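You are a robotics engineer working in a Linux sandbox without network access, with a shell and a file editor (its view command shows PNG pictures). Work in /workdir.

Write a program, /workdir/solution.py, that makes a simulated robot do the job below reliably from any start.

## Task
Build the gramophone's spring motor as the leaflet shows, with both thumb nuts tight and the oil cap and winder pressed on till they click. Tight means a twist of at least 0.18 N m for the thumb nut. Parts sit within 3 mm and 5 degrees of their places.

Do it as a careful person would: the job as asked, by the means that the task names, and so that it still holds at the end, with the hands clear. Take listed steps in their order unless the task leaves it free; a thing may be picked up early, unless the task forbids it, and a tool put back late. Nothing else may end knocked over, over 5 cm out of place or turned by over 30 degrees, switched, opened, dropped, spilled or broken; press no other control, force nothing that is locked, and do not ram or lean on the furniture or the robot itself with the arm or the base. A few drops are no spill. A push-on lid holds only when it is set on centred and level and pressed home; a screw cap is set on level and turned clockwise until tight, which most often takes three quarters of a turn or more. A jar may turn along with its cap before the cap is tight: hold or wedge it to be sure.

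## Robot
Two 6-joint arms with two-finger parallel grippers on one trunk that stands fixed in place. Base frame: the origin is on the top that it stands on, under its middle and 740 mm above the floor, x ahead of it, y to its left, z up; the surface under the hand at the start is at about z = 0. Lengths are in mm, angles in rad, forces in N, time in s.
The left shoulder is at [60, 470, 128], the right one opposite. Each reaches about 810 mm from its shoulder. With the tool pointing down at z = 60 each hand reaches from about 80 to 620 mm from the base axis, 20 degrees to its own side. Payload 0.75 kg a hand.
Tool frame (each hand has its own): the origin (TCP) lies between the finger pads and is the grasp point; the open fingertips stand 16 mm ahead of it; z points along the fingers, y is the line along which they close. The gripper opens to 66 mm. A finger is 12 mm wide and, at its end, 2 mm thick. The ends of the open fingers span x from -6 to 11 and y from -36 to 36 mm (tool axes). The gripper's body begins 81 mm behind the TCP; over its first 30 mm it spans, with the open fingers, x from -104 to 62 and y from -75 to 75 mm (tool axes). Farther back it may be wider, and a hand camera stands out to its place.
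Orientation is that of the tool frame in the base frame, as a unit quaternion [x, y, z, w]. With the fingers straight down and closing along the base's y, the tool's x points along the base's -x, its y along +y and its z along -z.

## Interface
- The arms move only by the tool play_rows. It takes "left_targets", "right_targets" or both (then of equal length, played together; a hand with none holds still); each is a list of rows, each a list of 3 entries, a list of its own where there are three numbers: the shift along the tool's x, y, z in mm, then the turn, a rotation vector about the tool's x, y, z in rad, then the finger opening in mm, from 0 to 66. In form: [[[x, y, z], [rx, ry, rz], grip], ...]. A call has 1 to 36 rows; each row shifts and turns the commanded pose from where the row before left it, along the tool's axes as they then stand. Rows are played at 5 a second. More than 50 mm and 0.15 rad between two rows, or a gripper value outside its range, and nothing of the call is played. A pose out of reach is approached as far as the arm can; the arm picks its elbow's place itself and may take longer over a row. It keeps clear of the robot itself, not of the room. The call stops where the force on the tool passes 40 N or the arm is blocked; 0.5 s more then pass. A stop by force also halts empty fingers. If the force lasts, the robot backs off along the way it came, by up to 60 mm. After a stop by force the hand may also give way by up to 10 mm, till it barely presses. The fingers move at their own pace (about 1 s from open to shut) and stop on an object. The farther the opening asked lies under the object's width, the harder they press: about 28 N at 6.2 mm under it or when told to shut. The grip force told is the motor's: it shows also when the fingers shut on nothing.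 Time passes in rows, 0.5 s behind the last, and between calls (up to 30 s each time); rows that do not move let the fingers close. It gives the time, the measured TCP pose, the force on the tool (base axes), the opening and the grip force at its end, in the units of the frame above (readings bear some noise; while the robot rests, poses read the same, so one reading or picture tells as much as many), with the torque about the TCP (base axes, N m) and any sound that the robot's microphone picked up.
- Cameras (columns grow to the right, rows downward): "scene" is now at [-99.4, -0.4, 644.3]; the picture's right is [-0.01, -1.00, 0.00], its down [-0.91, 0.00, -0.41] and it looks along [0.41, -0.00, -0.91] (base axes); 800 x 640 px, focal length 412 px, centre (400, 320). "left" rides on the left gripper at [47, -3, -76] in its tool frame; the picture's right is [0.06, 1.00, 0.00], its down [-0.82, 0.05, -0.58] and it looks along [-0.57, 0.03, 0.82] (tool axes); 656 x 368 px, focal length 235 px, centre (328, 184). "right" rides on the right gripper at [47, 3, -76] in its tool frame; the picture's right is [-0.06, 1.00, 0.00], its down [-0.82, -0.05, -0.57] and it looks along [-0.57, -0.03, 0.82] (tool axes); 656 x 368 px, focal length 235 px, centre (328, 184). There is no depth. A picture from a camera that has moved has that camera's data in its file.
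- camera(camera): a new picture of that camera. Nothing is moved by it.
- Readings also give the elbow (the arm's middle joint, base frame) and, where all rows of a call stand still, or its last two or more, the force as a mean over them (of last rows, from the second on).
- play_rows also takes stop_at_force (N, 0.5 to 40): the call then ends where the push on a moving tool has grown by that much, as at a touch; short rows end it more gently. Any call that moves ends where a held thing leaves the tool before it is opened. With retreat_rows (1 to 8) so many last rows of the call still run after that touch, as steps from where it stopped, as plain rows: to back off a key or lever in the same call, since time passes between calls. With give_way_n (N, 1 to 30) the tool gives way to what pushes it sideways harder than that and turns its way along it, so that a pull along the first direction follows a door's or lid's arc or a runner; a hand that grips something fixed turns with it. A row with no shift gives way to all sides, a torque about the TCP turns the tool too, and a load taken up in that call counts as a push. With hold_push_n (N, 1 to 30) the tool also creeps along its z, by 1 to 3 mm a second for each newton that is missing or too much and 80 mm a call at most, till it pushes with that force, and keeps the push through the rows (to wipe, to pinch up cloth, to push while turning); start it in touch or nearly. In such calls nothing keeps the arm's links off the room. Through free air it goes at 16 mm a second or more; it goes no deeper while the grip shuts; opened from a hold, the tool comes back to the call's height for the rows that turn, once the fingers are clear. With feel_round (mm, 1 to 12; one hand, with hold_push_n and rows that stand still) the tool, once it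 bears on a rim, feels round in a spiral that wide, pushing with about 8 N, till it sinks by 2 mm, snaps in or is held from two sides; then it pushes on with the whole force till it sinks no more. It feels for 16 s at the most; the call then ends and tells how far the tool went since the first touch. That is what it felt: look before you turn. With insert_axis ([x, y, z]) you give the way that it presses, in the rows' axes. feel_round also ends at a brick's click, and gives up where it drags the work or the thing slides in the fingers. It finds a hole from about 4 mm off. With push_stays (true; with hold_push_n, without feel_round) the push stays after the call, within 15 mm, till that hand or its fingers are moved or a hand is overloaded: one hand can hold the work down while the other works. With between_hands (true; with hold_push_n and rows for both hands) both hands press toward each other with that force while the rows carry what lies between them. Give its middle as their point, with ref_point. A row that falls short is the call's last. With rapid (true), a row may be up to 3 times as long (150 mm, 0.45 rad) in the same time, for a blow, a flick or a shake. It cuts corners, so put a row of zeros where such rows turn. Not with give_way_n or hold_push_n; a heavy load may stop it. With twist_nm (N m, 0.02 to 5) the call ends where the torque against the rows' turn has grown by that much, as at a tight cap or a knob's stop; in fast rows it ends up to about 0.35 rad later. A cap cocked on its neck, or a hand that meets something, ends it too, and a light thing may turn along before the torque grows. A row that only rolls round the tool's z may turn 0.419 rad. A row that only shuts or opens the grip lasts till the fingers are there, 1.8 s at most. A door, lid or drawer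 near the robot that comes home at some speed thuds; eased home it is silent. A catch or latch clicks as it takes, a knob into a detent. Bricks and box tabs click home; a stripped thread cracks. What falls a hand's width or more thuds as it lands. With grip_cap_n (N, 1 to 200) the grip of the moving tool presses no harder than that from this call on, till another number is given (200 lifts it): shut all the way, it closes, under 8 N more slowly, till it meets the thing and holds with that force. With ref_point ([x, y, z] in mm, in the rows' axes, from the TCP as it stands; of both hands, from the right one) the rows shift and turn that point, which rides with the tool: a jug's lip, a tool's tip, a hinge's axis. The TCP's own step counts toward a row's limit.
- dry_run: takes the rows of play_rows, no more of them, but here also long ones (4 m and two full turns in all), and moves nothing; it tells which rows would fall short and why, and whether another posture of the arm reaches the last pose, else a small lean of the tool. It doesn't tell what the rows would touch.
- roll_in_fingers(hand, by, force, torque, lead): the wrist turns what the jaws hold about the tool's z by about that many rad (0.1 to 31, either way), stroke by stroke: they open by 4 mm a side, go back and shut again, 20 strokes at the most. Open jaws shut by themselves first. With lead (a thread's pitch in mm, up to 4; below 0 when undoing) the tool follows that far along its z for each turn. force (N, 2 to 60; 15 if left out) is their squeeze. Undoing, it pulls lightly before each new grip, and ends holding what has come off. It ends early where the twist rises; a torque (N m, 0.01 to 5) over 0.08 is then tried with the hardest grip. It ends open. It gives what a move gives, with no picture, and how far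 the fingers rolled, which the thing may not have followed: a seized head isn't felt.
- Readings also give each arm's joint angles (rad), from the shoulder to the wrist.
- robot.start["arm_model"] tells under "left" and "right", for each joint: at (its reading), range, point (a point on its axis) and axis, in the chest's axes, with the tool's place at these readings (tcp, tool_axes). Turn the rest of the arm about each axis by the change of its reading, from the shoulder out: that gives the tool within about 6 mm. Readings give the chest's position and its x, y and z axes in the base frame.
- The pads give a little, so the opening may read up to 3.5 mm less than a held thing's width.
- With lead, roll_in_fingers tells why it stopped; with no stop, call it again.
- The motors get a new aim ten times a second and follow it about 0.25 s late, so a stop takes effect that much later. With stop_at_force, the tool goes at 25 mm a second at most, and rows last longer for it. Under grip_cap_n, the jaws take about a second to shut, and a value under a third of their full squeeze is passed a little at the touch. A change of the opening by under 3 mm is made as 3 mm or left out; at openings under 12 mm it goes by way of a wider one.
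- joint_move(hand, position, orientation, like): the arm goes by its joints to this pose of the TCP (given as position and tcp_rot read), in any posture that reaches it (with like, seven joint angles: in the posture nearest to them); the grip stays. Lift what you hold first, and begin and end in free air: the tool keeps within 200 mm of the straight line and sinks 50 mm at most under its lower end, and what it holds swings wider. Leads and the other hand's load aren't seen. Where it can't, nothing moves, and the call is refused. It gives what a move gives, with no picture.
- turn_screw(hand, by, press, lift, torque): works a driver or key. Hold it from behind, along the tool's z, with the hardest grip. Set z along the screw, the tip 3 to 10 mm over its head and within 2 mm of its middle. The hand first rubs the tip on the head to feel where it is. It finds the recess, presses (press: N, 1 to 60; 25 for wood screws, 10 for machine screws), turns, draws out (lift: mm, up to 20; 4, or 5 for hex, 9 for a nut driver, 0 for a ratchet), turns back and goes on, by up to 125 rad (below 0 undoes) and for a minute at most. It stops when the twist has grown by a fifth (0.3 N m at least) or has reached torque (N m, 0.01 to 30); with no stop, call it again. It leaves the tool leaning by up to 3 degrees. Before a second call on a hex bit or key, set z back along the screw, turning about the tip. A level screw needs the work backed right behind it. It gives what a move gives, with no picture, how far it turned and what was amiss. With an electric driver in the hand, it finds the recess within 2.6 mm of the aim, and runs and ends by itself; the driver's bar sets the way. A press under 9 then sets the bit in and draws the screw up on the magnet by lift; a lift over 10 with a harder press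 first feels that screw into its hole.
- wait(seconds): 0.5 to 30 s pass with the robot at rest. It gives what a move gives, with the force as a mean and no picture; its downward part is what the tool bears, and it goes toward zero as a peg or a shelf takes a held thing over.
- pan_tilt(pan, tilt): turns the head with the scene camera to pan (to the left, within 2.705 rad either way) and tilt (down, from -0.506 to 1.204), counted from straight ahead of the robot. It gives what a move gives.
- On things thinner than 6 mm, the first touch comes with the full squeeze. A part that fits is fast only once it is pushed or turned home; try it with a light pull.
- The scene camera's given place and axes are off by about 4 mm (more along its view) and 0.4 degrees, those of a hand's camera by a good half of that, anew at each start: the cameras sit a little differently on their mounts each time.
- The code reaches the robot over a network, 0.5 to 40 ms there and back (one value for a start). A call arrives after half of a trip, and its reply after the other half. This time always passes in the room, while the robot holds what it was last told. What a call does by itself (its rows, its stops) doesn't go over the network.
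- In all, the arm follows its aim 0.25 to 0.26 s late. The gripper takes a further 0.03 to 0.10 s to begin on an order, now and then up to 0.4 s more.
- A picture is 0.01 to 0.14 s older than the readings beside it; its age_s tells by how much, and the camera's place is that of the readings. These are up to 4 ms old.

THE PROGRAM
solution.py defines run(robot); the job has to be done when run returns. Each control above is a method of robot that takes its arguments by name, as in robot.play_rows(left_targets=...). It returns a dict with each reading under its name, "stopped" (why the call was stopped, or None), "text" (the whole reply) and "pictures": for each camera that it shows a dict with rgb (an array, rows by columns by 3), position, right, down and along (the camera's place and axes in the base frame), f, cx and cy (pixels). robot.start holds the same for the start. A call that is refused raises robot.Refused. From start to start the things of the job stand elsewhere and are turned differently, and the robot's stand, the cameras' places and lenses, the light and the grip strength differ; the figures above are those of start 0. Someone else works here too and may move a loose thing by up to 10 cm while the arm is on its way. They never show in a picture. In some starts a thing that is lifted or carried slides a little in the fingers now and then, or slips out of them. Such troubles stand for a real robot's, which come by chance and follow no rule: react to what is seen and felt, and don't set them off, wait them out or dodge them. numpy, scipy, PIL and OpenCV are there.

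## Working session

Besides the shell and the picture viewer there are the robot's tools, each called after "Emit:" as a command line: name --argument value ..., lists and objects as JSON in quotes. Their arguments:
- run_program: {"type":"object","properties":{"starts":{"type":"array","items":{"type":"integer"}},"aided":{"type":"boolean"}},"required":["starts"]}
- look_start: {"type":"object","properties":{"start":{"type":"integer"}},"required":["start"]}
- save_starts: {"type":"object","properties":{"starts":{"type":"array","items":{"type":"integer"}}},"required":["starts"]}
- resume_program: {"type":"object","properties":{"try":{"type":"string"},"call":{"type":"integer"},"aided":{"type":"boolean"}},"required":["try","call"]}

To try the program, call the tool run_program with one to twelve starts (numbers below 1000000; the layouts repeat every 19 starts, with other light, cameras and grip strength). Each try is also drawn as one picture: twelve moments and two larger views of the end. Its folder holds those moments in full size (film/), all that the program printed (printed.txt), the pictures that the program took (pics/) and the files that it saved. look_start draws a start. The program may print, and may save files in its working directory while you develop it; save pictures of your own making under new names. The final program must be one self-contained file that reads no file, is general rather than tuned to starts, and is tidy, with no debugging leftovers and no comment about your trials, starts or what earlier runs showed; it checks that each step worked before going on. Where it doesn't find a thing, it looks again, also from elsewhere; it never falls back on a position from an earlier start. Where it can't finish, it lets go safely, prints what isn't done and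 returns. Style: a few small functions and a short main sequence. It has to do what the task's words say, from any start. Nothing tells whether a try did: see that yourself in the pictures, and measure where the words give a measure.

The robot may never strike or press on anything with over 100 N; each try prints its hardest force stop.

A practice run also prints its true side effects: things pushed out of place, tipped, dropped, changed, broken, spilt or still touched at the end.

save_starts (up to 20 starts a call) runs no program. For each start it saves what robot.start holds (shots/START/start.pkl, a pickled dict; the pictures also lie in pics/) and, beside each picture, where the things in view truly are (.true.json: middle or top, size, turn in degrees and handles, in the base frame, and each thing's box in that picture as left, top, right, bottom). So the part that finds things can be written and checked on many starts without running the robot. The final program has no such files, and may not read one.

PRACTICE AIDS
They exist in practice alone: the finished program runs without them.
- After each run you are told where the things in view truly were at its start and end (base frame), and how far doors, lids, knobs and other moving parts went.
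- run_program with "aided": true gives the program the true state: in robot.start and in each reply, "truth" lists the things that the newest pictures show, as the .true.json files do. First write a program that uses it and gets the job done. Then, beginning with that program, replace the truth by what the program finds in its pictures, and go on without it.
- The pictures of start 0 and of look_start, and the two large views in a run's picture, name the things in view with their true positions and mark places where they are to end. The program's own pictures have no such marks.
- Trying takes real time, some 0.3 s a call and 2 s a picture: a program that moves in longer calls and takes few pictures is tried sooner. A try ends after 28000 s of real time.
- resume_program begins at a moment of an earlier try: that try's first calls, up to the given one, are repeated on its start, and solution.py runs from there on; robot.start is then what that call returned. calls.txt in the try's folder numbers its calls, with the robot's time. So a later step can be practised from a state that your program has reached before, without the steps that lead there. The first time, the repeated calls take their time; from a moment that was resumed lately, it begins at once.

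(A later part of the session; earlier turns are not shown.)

```bash
cd /workdir; for f in core parts calib room job; do diff bak/c9b/$f.py $f.py; done
```

```text
61c61,62
< TILTS = {"governor": [90], "brass wheel": [61, 180], "fibre wheel": [116], "winder": [108], "pillar": [90]}
---
> TILTS = {"governor": [90], "brass wheel": [61, 180], "fibre wheel": [116], "winder": [108], "pillar": [90],
>          "rubber cushion": [90], "thumb nut": [90], "oil cap": [90]}
8c8
< BOARD_TOP, REST_TOP = 12, 22
---
> BOARD_TOP, REST_TOP, BRIDGE_TOP = 12, 22, 69
143,144c143,145
<     for level in {0, *levels[cells(ground(view, pixel, 15) + ring(25, 0))]}:
<         for name in names:
---
>     for level in 0, BOARD_TOP, PLATE_TOP, BRIDGE_TOP:
>         near = levels[cells(ground(view, pixel, max(level, 15)) + ring(25, 0))]
>         for name in names if level in (0, *near) else ():
158c159
<     plain = (level == BOARD_TOP) * view.maps["wood"] + (level == PLATE_TOP) * view.maps["plate"]
---
>     plain = (level == BOARD_TOP) * view.maps["wood"] + (level >= PLATE_TOP) * view.maps["plate"]
102c102,104
<     ways = [(SIDE_GRIPS[name][0], heading(way * axis) + skew, way * (slope + lean), 4 * abs(skew) + abs(lean - 0.2) - way)
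---
>     # A tall part is taken from its foot's side, to leave room for the other hand; a squat one from its top's, to be tipped up.
>     (height, _), side = (SIDE_GRIPS[name], 1) if name in SIDE_GRIPS else (TOP_GRIPS[name], -1)
>     ways = [(height, heading(way * axis) + skew, way * (slope + side * lean), 4 * abs(skew) + abs(lean - 0.2) - way)
248,249c250,253
<         mounted = [thing.name for thing in self.mounted]
<         self.loose = [] if "motor bridge" in mounted else find_bridge(view, self.fixed, self.levels) or self.glimpses
---
>         bridges = [thing for thing in self.mounted if thing.name == "motor bridge"]
>         for bridge in bridges:
>             self.levels[footprint(apply(bridge.pose, CLOUDS[bridge.name]))] = BRIDGE_TOP
>         self.loose = [] if bridges else find_bridge(view, self.fixed, self.levels) or self.glimpses
257a262,275
>     def search_bridge(self, view, name):
>         """Takes note of a part that has missed its post, if a close picture shows it lying on the bridge."""
>         spots = [spot for spot in apply(self.bed, np.linspace([0, -100, 75], [0, 100, 75], 11))
>                  if self.levels[cells(spot)] == BRIDGE_TOP]
>         found = [Thing(name, T, score) for spot in spots for tilt in [0] + TILTS.get(name, [])
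>                  for score, T in [locate(view, name, view.pixels(spot), 14, BRIDGE_TOP, tilt)]]
>         taken = [thing for thing in self.mounted if thing.pose[2, 3] > BRIDGE_TOP - 2]
>         found = [thing for thing in found if all(distance(thing, other) > 12 for other in taken)]
>         for stray in sorted(found, key=lambda thing: -thing.score)[:1]:
>             note('stray', stray.name, stray.score, stray.pose[:3, 3], stray.pose[2, 2])  #dev
>             if stray.score > 0.52:
>                 pixel = view.pixels(middle(name, stray.pose))
>                 self.close_ups.insert(0, identify(view, pixel, 8, self.levels, sorted(set(self.missing())), doubt=0.02))
> 
401c419,428
<     arm.rest = resting(thing.name, np.zeros(3), 0 if upright(thing.pose) else np.degrees(np.arccos(thing.pose[2, 2])), 0)
---
>     arm.rest = resting(thing.name, np.zeros(3), tilt_to_set_down(thing, arm.hold), 0)
> 
> 
> def tilt_to_set_down(thing, hold):
>     """The tilt in degrees at which a part was found; for a squat one on its side, one from which it falls on its foot."""
>     if upright(thing.pose):
>         return 0
>     if thing.name in SIDE_GRIPS or endwise(hold):
>         return np.degrees(np.arccos(thing.pose[2, 2]))
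>     return np.degrees(np.arccos(-hold[2, 2])) - 40
497,498c524,526
<                 for _, later in ranked_grasps(Thing(arm.held, T, 1), takers, takers, maps)[:1]:
<                     if fit_to_mount(inv(later) @ T) or fit_to_hand_over(arm.held, inv(later) @ T):
---
>                 settled = T if arm.held in SIDE_GRIPS or upright(T) else pose(spot)
>                 for _, later in ranked_grasps(Thing(arm.held, settled, 1), takers, takers, maps)[:1]:
>                     if fit_to_mount(inv(later) @ settled) or fit_to_hand_over(arm.held, inv(later) @ settled):
588a617,618
>     if step.name == "rubber cushion" and (score < 0.43 or not -3 < gap(arm.hold, seen)[0] < 2.4):
>         raise Setback("it has shifted in the fingers")
682,683c712,713
< def on_post(arm, step, post):
<     """Whether the hand's camera shows a step's part on its post."""
---
> def on_post(view, step, post):
>     """Whether a close picture shows a step's part on its post."""
685d714
<     view = arm.look()
810a840,843
>     def preference(thing):
>         """First one that lies in the way on the bridge, then one that is seen clearly, then one on the post's side."""
>         return thing.pose[2, 3] > BRIDGE_TOP - 2, thing.pose[1, 3] * np.sign(POSTS[step.post, 1]) + 2000 * min(thing.score, 0.5)
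> 
816c849
<     return max(things, key=lambda t: t.pose[1, 3] * np.sign(POSTS[step.post, 1]) + 2000 * min(t.score, 0.5), default=None)
---
>     return max(things, key=preference, default=None)
872c905,907
<             if not on_post(mounter, step, post):
---
>             view = mounter.look()
>             if not on_post(view, step, post):
>                 bench.search_bridge(view, step.name)
```

```bash
cd /workdir && sed -n 1,480p job.py
```

```text
from room import *
from calib import *

# ---------------------------------------------------------------- planning moves

Step = namedtuple("Step", "name post seat")
STEPS = [Step("fibre wheel", 3, 18), Step("spring barrel", 1, 18), Step("ratchet", 1, 43), Step("brass wheel", 2, 18),
         Step("governor", 4, 18), Step("pillar", 0, 18), Step("pillar", 5, 18), Step("motor bridge", 3, 60),
         Step("rubber cushion", 0, 69), Step("rubber cushion", 5, 69), Step("thumb nut", 0, 78), Step("thumb nut", 5, 78),
         Step("winder", 1, 69), Step("turntable hub", 3, 69), Step("oil cap", 4, 69)]

# Where a standing part is taken from above, and a lying one from its side: height on the part, and opening there.
TOP_GRIPS = {"fibre wheel": (30, 15.8), "spring barrel": (19, 53.6), "ratchet": (7, 20.3), "brass wheel": (28, 43.8),
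             "governor": (35, 16.6), "pillar": (32, 16.6), "motor bridge": (5, 27.6), "rubber cushion": (6, 16),
             "thumb nut": (6.5, 25), "turntable hub": (6, 28.6), "oil cap": (10, 14.8), "winder": (27, 4.2)}
SIDE_GRIPS = {"winder": (8, 18), "governor": (7, 12.2), "brass wheel": (10, 12.2), "fibre wheel": (8, 43.8), "pillar": (9, 16.6)}
PAD = np.array([3.5, 0, 12])
PRESS_POINTS = {"winder": 33.5, "oil cap": 17}
LEAST_SCORES = {"rubber cushion": 0.52, "thumb nut": 0.48, "winder": 0.48, "turntable hub": 0.34, "oil cap": 0.36}
NUT_TORQUE, STROKE = 0.29, 5.6
BED_VIEWS = [(0, 60, 190, 0, 0), (-30, 50, 170, -0.7, 0), (0, 75, 150, -1.57, 0), (30, 60, 150, -2.4, 0),
             (0, 20, 135, -1.57, 0), (-20, 200, 100, -1.3, 0), (0, 170, 120, -1.57, 0.5)]
SEARCH_SPOTS = np.array([(x, side * y, 0.0) for x, y in ((300, 70), (110, 70), (300, 270), (110, 270), (500, 330))
                         for side in (1, -1)])
MEETING_PLACES = np.array([(230, 110, 220), (230, 170, 250), (290, 210, 260), (200, 200, 280)])
TRAVEL_HEIGHT = 160
REACH = 555


class NoRoom(Setback):
    """A thing is hemmed in."""


def endwise(hold):
    """Whether the fingers close along the axis of a part that has this pose in the hand."""
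    return abs(hold[1, 2]) > 0.8


def grip_of(name, hold):
    """The height on a part at which the fingers take it, and their opening there."""
    if endwise(hold):
        return HEIGHTS[name] / 2, HEIGHTS[name] - 0.5
    height = apply(inv(hold), PAD)[2]
    return min(TOP_GRIPS[name], SIDE_GRIPS.get(name, TOP_GRIPS[name]), key=lambda grip: abs(grip[0] - height))


def opening_for(name, hold):
    return min(66, grip_of(name, hold)[1] + (26 if name == "rubber cushion" else 23))


def fit_to_mount(hold):
    return hold[2, 2] < -0.99


def fit_to_hand_over(name, hold):
    return grip_of(name, hold) == SIDE_GRIPS.get(name)


def panel(x0, x1, half_y, z0, z1):
    xz = np.linspace([x0, z0], [x1, z1], int(abs(x1 - x0) / 12) + 2)
    return [[x, y, z] for x, z in xz for y in np.linspace(-half_y, half_y, int(half_y / 6) + 2)]


# The gripper's rail, the housing on one side of it, the camera on the other, and the wrist.
HAND_BODY = np.vstack([panel(-42, 34, 75, -77, -77), panel(-42, 34, 75, -115, -115), panel(-80, -42, 27, -77, -77),
                       panel(-106, -80, 27, -95, -77), panel(-106, -42, 27, -140, -140), panel(34, 62, 14, -66, -66),
                       ring(40, -150), ring(50, -240)])


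def hand_points(opening):
    """Points on the outside of the gripper, in the tool frame."""
    fingers = [[x, side * (opening / 2 + y), 16 - back] for back in range(0, 90, 6) for side in (1, -1)
               for x in np.linspace(-1 - 0.37 * back, min(9 + 0.2 * back, 22), 3) for y in (0, min(2.5 + 0.45 * back, 28))]
    return np.vstack([fingers, HAND_BODY])


def skin(name):
    """Points all over the outside of a part."""
    points = CLOUDS[name]
    return np.vstack([points * [s, 1, 1] for s in np.linspace(0, 1, 12 if name == "motor bridge" else 2)])


def clearance(maps, points):
    """By how many of the growing margins the points stay clear of everything."""
    at = cells(points)
    return sum(bool((points[:, 2] > heights[at]).all()) for heights in maps)


def within_reach(arm, tool):
    return norm((apply(tool, -200 * Z) - arm.shoulder)[:2]) < REACH


def ways_to_take(name, T):
    """Height on the part, the hand's yaw and lean, and how far that is from the plainest way, for a part at pose T."""
    if upright(T):
        yaws = heading(T[:3, 0]) + np.arange(0, 6.2, np.pi if name in ("winder", "motor bridge") else np.pi / 12)
        return [(TOP_GRIPS[name][0], yaw, lean, 2 * abs(lean) + 2 * bool(lean))
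                for yaw in yaws for lean in (0, 0.25, -0.25, 0.5, -0.5)]
    if not has_heading(name, T):
        return [(SIDE_GRIPS[name][0], yaw, -lean, 1 - lean) for yaw in np.arange(0, 6.2, np.pi / 12) for lean in (0.95, 0.87, 0.78)]
    axis, slope = T[:3, 2], np.arcsin(T[2, 2])
    # A tall part is taken from its foot's side, to leave room for the other hand; a squat one from its top's, to be tipped up.
    (height, _), side = (SIDE_GRIPS[name], 1) if name in SIDE_GRIPS else (TOP_GRIPS[name], -1)
    ways = [(height, heading(way * axis) + skew, way * (slope + side * lean), 4 * abs(skew) + abs(lean - 0.2) - way)
            for way in (1, -1) for skew in (0, -0.15, 0.15, -0.3, 0.3) for lean in (0, 0.15, 0.3, 0.5)]
    if abs(slope) < 0.1:  # by its other end, or by both, a hemmed-in part can at least be moved into the open
        ways += [(height, heading(axis) + turn + flip, lean, 12 + abs(lean)) for flip in (0, np.pi) for lean in (0, 0.3, -0.3)
                 for height, turn in ((TOP_GRIPS[name][0], 0), (HEIGHTS[name] / 2, np.pi / 2))]
    return ways


def grasps(name, T):
    """Tool poses that take a part at pose T, each with how far it is from the plainest grasp."""
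    pad = PAD * [0.4, 1, 1] if name == "thumb nut" else PAD
    for height, yaw, lean, cost in ways_to_take(name, T):
        yield hand_down(apply(T, Z * height), yaw) @ pose(turn=-Y * lean) @ pose(-pad), cost


class Bench:
    """The robot's two arms and what is known of the table before them."""

    def __init__(self, robot):
        self.robot = robot
        self.arms = [Arm(robot, side) for side in ("left", "right")]
        self.fixed = np.zeros(GRID.shape[:2], np.float32)
        self.levels, self.feet = self.fixed, robot_feet(self.arms)
        self.bed, self.leaflet, self.scene_camera = None, None, None
        self.mounted, self.loose, self.unknown = [], [], []
        self.close_ups, self.glimpses, self.shifted = [], [], []

    def other(self, arm):
        return self.arms[arm is self.arms[0]]

    def snapped(self):
        return any("snap" in arm.sounds for arm in self.arms)

    def obstacles(self, without=None, points=np.zeros((0, 3))):
        """Maps of the height of everything on the table, grown by ever wider margins."""
        things = self.mounted + [thing for thing in self.loose + self.unknown if thing is not without]
        solids = [apply(thing.pose, piece) for thing in things for _, piece in SHAPES[thing.name]]
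        heights = height_map(solids + ([] if self.bed is None else bed_solids(self.bed)))
        np.maximum.at(heights, cells(points), points[:, 2])
        heights = np.max([heights, self.fixed, self.levels + 6 * (self.levels == BOARD_TOP)], 0)
        return [cv2.dilate(heights - 5 * (heights == 0), disc(radius)) for radius in (1, 2, 3, 5)]

    def route(self, arm, goals, maps):
        """A path through free air to the first goal and straight on through the others; None if there is none."""
        last = arm.solve(goals[-1])
        tail = None if last is None else arm.straight(last, goals[-2::-1] if len(goals) > 1 else [])
        if tail is None or not all(arm.elbow_fits(q) for q in tail):
            return None
        start, points = arm.q + arm.zero, hand_points(arm.opening)
        if arm.held:
            points = np.vstack([points, apply(arm.hold, skin(arm.held))])
        halfway = (start + tail[-1]) / 2
        hubs = [arm.solve(hand_down([230, arm.sign * y, z], 0)) for y, z in ((200, 190), (230, 250), (330, 230))]
        detours = [[halfway - [0, lift, 0, 0, 0, 0]] for lift in (0, 0.08)] + [[np.r_[q[:5], halfway[5]]] for q in hubs]
        for detour in detours:
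            stations = [start, *detour, tail[-1]]
            path = [start] + [q for a, b in zip(stations, stations[1:]) for q in arm.sweep(a, b)[1:]]
            clear = all(clearance(maps[-1:], apply(arm.chain(q)[0], points) - 8 * Z)
                        and (arm.elbow_fits(q) or not arm.elbow_fits(start)) for q in path[2:-2])
            if clear and arm.allows(path + tail[-2::-1]):
                return path
        return None

    def approach(self, arm, tool):
        """The pose at travelling height from which the tool comes down to a pose."""
        high = at_height(tool, max(tool[2, 3], TRAVEL_HEIGHT))
        outward = (apply(high, -200 * Z) - arm.shoulder) * [1, 1, 0]
        nearest = 300 - arm.elbow_room / max(0.1, -arm.sign * unit(outward)[1])
        return moved(high, unit(outward) * np.clip(norm(outward), nearest, 540) - outward)

    def go(self, arm, *goals, maps=None):
        """Travels to the first goal if the arm can also go on from there through the others."""
        high = self.approach(arm, goals[0])
        path = self.route(arm, [high, *goals], maps or self.obstacles())
        if path is None:
            return False
        arm.follow(path)
        arm.sync(arm.aim)
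        arm.move(goals[0])
        return True

    def rise(self, arm, back=0):
        """Draws the hand back and up to travelling height. Once it is there, it goes on only where it can."""
        clear = moved(arm.pose, -arm.pose[:3, 2] * back) if not arm.held else moved(arm.pose, Z * back)
        for goal, step in (clear, 15), (self.approach(arm, clear), 30):
            if arm.pose[2, 3] < TRAVEL_HEIGHT - 10 or arm.straight(arm.q + arm.zero, [goal]):
                arm.move(goal, step)

    def park(self, arm):
        """Takes an arm to its resting place, with narrower margins if it starts from a tight spot."""
        goal = hand_down([270, arm.sign * 440, 190], 0)
        if norm(gap(arm.pose, goal)[:3]) > 25 and not any(self.go(arm, goal, maps=self.obstacles()[:n]) for n in (4, 2, 1)):
            raise Setback("no way to the arm's resting place")

    def overview(self):
        """The scene camera's picture with both arms out of the way."""
        for arm in self.arms:
            self.park(arm)
        reply = self.robot.camera(camera="scene")
        self.truth = reply.get("truth")  #dev
        picture = reply["pictures"]["scene"]
        view = View(picture, camera_pose(picture) if self.scene_camera is None else self.scene_camera)
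        view.maps = evidence(view)
        self.leaflet = find_leaflet(view)[1]
        self.fixed = fixtures(self.feet, self.leaflet)
        return view

    def missing(self):
        """The small parts that are still to be mounted."""
        return [step.name for step in STEPS[len(self.mounted):] if step.name in SMALL_PARTS]

    def solids(self):
        """The large things and the mounted parts, which aren't to be mistaken for loose ones."""
        rests = [apply(thing.pose, block("wood", 108, 25, -thing.pose[2, 3], 9)[1])
                 for thing in self.loose if thing.name == "motor bridge"]
        mounted = [apply(thing.pose, CLOUDS[thing.name]) for thing in self.mounted]
        return self.feet + [apply(self.leaflet, LEAFLET)] + bed_solids(self.bed) + rests + mounted

    def fit_bed(self, view, spread, start=None):
        """The bed's pose by its edges, and the share of them found."""
        free = view.free.copy()
        for thing in self.mounted:
            view.hide(silhouette(view, apply(thing.pose, CLOUDS[thing.name]))[:, 0])
        bed, _, found = fit(view, self.bed if start is None else start, bed_outline, spread)
        view.free = free
        return bed, found

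    def follow_bed(self, view):
        """Keeps up with the bed if it has been shifted."""
        level = [10, 10, 0.01, 1e-4, 1e-4, 0.1]
        bed, found = self.fit_bed(view, level)
        if found < 0.6:
            bed, found = self.fit_bed(view, level, find_bed(view)[1])
        if found > 0.6 and norm(twist_of(inv(bed) @ self.bed) * [1, 1, 0, 0, 0, 100]) > 3:
            note('BED MOVED', gap(self.bed, bed), found)  #dev
            self.mounted = [thing._replace(pose=bed @ inv(self.bed) @ thing.pose) for thing in self.mounted]
            self.bed = bed

    def spot_parts(self, view):
        return sightings(view, self.fixed, self.levels, self.solids(), sorted(set(self.missing())))

    def survey(self):
        """Takes stock of the loose parts. What a hand's camera has seen of a spot counts before the scene camera's view."""
        view = self.overview()
        self.follow_bed(view)
        self.levels = ledges(view, self.fixed, self.bed)
        bridges = [thing for thing in self.mounted if thing.name == "motor bridge"]
        for bridge in bridges:
            self.levels[footprint(apply(bridge.pose, CLOUDS[bridge.name]))] = BRIDGE_TOP
        self.loose = [] if bridges else find_bridge(view, self.fixed, self.levels) or self.glimpses
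        found = self.spot_parts(view)
        parts, self.unknown = share_out(self.close_ups + found, self.missing())
        self.loose += parts
        if self.truth:  #dev
            off = self.feet[0].mean(0) * [1, 1, 0]  #dev
            err = lambda t: min([norm((middle(i.name, i.pose) - t['centre'] - off)[:2]) for i in self.loose + self.mounted if i.name == t['name']] + [999])  #dev
            note('survey', len(found), [(t['name'], t['centre'], t['tilt'], int(err(t))) for t in self.truth if t['name'] in TOP_GRIPS and err(t) > 15], [(t.name, t.pose[:2, 3].round()) for t in self.unknown])  #dev

    def search_bridge(self, view, name):
        """Takes note of a part that has missed its post, if a close picture shows it lying on the bridge."""
        spots = [spot for spot in apply(self.bed, np.linspace([0, -100, 75], [0, 100, 75], 11))
                 if self.levels[cells(spot)] == BRIDGE_TOP]
        found = [Thing(name, T, score) for spot in spots for tilt in [0] + TILTS.get(name, [])
                 for score, T in [locate(view, name, view.pixels(spot), 14, BRIDGE_TOP, tilt)]]
        taken = [thing for thing in self.mounted if thing.pose[2, 3] > BRIDGE_TOP - 2]
        found = [thing for thing in found if all(distance(thing, other) > 12 for other in taken)]
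        for stray in sorted(found, key=lambda thing: -thing.score)[:1]:
            note('stray', stray.name, stray.score, stray.pose[:3, 3], stray.pose[2, 2])  #dev
            if stray.score > 0.52:
                pixel = view.pixels(middle(name, stray.pose))
                self.close_ups.insert(0, identify(view, pixel, 8, self.levels, sorted(set(self.missing())), doubt=0.02))

    def parallax(self, a, b):
        """How far apart two things appear to the scene camera, in mm."""
        a, b = middle(a.name, a.pose), middle(b.name, b.pose)
        return norm(np.cross(b - a, unit(a - self.scene_camera[:3, 3])))

    def seen_close(self, thing):
        return any(distance(ranked[0], thing) < 16 for ranked in self.close_ups)

    def forget(self, thing):
        self.loose, self.glimpses = [other for other in self.loose if other is not thing], []
        self.close_ups = [ranked for ranked in self.close_ups if distance(ranked[0], thing) > 16]

    def rule_out(self, thing):
        """Notes that there is no part where one seemed to be."""
        self.forget(thing)
        self.close_ups.insert(0, [Thing(name, thing.pose, 0) for name in SMALL_PARTS])

    def seat(self, step, yaw, z):
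        """The pose of a step's part on its post, with its underside at height z."""
        return self.bed @ pose([0, 0 if step.name == "motor bridge" else POSTS[step.post, 1], z], Z * yaw)

    def arms_for(self, step):
        return [arm for arm in self.arms if within_reach(arm, hand_down(self.seat(step, 0, 0)[:3, 3], 0))]


# ---------------------------------------------------------------- taking and setting down

def room_for(thing, tool, maps):
    points = hand_points(opening_for(thing.name, inv(tool) @ thing.pose))
    return clearance(maps, np.vstack([apply(tool, points - Z * back) for back in (0, 35, 70)]))


def ranked_grasps(thing, arms, takers, maps, failed=()):
    """The grasps that clear everything, the best first: roomy, plain, in sight, and by an arm that suits the step."""
    ranked = []
    for tool, cost in grasps(thing.name, thing.pose):
        room = room_for(thing, tool, maps)
        for arm in arms if room else ():
            q = arm.solve(tool @ pose(-Z * 70)) if within_reach(arm, tool) else None
            if q is not None and arm.elbow_fits(q):
                sight_line = np.linspace(middle(thing.name, thing.pose), apply(tool, arm.mount[:3, 3]), 25)[3:]
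                hidden = 3 - min(clearance(maps, sight_line), 3)
                wrong_arm = (arm in takers) != upright(thing.pose)
                tried = sum(norm(gap(tool, other)[3:]) < 0.6 for other in failed)
                faults = [4, 1.5, 0.5, 0][room - 1] + hidden + 2 * wrong_arm + 2 * tried + 0.3 * abs(q[5]) + abs(q[3])
                ranked.append((cost + faults, arm, tool))
    return [(arm, tool) for _, arm, tool in sorted(ranked, key=lambda option: option[0])]


def reach_for(bench, thing, arms, takers, failed=(), others=np.zeros((0, 3))):
    """Brings the best placed hand to a little way off its grasp. Gives the arm and the grasp."""
    maps, everything = bench.obstacles(thing, others), bench.obstacles(None, others)
    for arm, tool in ranked_grasps(thing, arms, takers, maps, failed)[:60]:
        if not holds(bench.other(arm)):
            bench.park(bench.other(arm))
        arm.grip = opening_for(thing.name, inv(tool) @ thing.pose)
        if bench.go(arm, tool @ pose(-Z * 70), tool, maps=everything):
            note('reach', thing.name, arm.side, thing.pose[:3, 3], 'yaw', np.degrees(yaw_of(tool)), 'lean', np.degrees(np.arccos(-tool[2, 2])), 'room', room_for(thing, tool, maps))  #dev
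            return arm, tool
    raise NoRoom(f"neither hand can get at the {thing.name}")


def inspect(bench, arm, thing):
    """Makes sure by the hand's camera what a thing is and how it lies, and where its neighbours are."""
    view = arm.look()
    bench.forget(thing)
    for i, other in enumerate(bench.loose):
        if distance(other, thing) < 80:
            score, T = match(view, other.name, other.pose, 8)
            bench.loose[i] = other._replace(pose=T) if score > 0.45 else other
    if thing.name in SMALL_PARTS:
        pixel, names = view.pixels(middle(thing.name, thing.pose)), sorted(set(bench.missing()))
        ranked = identify(view, pixel, 16, bench.levels, names, doubt=0.04)
        if ranked[0].score > 0.36:
            bench.close_ups.insert(0, ranked)
        else:
            bench.rule_out(thing)
    else:
        ways = [relocate(view, thing.name, turned(thing.name, thing.pose, a), 12) for a in (0, np.pi)]
        ranked = [Thing(thing.name, T, score) for score, T in sorted(ways, key=lambda way: -way[0])]
    seen = max((other for other in ranked if other.name == thing.name),
               key=lambda other: other.score - min(0.015 * bench.parallax(thing, other), 0.12))
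    note('inspect', thing.name, gap(thing.pose, seen.pose) * [1, 1, 1, 57, 57, 57], [f"{t.name[:7]}{'' if upright(t.pose) else '~'}{t.pose[2, 3]:.0f}:{t.score:.2f}" for t in ranked[:4]])  #dev
    if seen.score < max(0.36, 0.85 * ranked[0].score):
        raise Setback(f"the {thing.name} isn't where it was seen")
    bench.loose.append(seen)
    return seen


def sight(arm, thing, reach):
    """The thing's pose as the hand's camera sees it now."""
    view = arm.look()
    score, T = relocate(view, thing.name, thing.pose, reach)
    note('sight', score, gap(thing.pose, T)[[0, 1, 2, 5]] * [1, 1, 1, 57])  #dev
    if score < (0.13 if norm(gap(thing.pose, T)[:2]) < 3 else 0.27):
        raise Setback(f"the {thing.name} isn't where it was seen")
    return thing._replace(pose=T)


def following(tool, old, new):
    """The tool's pose moved along with the thing that it is to take."""
    if has_heading(old.name, old.pose):
        return new.pose @ inv(old.pose) @ tool
    return moved(tool, gap(old.pose, new.pose)[:3])


def feel_table(arm):
    """How much higher than reckoned the table lies under the fingertips."""
    arm.push(3, 1.6)
    height = apply(arm.pose, np.vstack(finger_points(arm.opening)))[:, 2].min()
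    note('table at', height)  #dev
    arm.sync()
    return height


def close_on(arm, thing, tool):
    """From a little way off: homes in on the thing, shuts the fingers and checks the width that they hold."""
    arm.move(tool @ pose(-Z * 32), step=15)
    seen = sight(arm, thing, 8)
    tool, thing = following(tool, thing, seen), seen
    arm.settle(tool @ pose(-Z * 32), PAD, lateral=2, vertical=5)
    low = apply(tool, PAD)[2] < 9
    arm.move(moved(tool, Z * 4 * low), step=10)
    if low:
        lift = feel_table(arm)
        if abs(lift) > 6:
            raise Setback(f"the fingers met something beside the {thing.name}")
        tool = moved(tool, Z * lift)
    soft = thing.name == "rubber cushion"
    for _ in range(4):
        arm.settle(tool, PAD, lateral=0.8 if soft else 1.0, vertical=1.2)
        seen = sight(arm, thing, 6)
        tool, thing = following(tool, thing, seen), seen
        if norm(gap(arm.pose, tool)[:2]) < (1.2 if soft else 2):
            break
    hold = inv(arm.pose) @ thing.pose
    height, width = grip_of(thing.name, hold)
    arm.set_grip(0, 18 if soft else 200)
    note('closed', arm.opening, arm.reply[arm.side + '_finger_force'], width, hold[:3, 3])  #dev
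    if abs(arm.opening - width) > (4 if soft else 2):
        arm.set_grip(opening_for(thing.name, hold))
        raise Setback(f"the fingers didn't get the {thing.name}")
    arm.held, arm.hold, arm.width = thing.name, squared(hold, height, thing), arm.opening
    arm.rest = resting(thing.name, np.zeros(3), tilt_to_set_down(thing, arm.hold), 0)


def tilt_to_set_down(thing, hold):
    """The tilt in degrees at which a part was found; for a squat one on its side, one from which it falls on its foot."""
    if upright(thing.pose):
        return 0
    if thing.name in SIDE_GRIPS or endwise(hold):
        return np.degrees(np.arccos(thing.pose[2, 2]))
    return np.degrees(np.arccos(-hold[2, 2])) - 40


def squared(hold, height, thing):
    """A part's pose in the hand once the fingers have centred it and set its axis square to them."""
    if endwise(hold):
        return moved(hold, -Y * apply(hold, Z * height)[1])
    axis, point = unit(hold[:3, 2] * [1, 0, 1]), apply(hold, Z * height) * [1, 0, 1]
    across = np.cross(Y, axis) if upright(thing.pose) else Y
    across = across * np.sign(across @ hold[:3, 0] or 1)
    T = pose(point - axis * height)
    T[:3, :3] = np.c_[across, np.cross(axis, across), axis]
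    return T


def pick_up(bench, thing, takers, failed):
    """Takes a thing from the table, planning anew if it doesn't lie as it seemed to. Gives the arm that holds it."""
    for _ in range(4):
        arm, planned = reach_for(bench, thing, bench.arms, takers, failed)
        before, thing = thing, inspect(bench, arm, thing)
        tool = following(planned, before, thing)
        alike = thing.pose[:3, 2] @ before.pose[:3, 2] > 0.96 and norm(gap(tool, planned)[3:]) < 0.3
        if alike and room_for(thing, tool, bench.obstacles(thing)):
            bench.forget(thing)
            failed.append(tool)
            close_on(arm, thing, tool)
            failed.pop()
            bench.rise(arm, 40)
            check_hold(arm)
            return arm
        bench.rise(arm)
    raise Setback(f"the {thing.name} doesn't look the same from two sides")


def holds(arm):
    return bool(arm.held and abs(arm.opening - arm.width) < 2.5)


def check_hold(arm):
    if not holds(arm):
        raise Setback(f"the {arm.held} slipped out of the fingers")


def let_go(bench, arm):
    arm.held = None
    arm.set_grip(arm.opening + 16)
    bench.rise(arm, 30)


def present(bench, giver):
    """Holds a part that was taken lying upright before the other hand, if possible where there is room to back off."""
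    maps, backed_off = bench.obstacles(), hand_points(giver.opening) - Z * 60
    tools = [pose(place, Z * (heading(place - giver.shoulder) + skew - heading(giver.hold[2, :2]))) @ inv(giver.hold)
```

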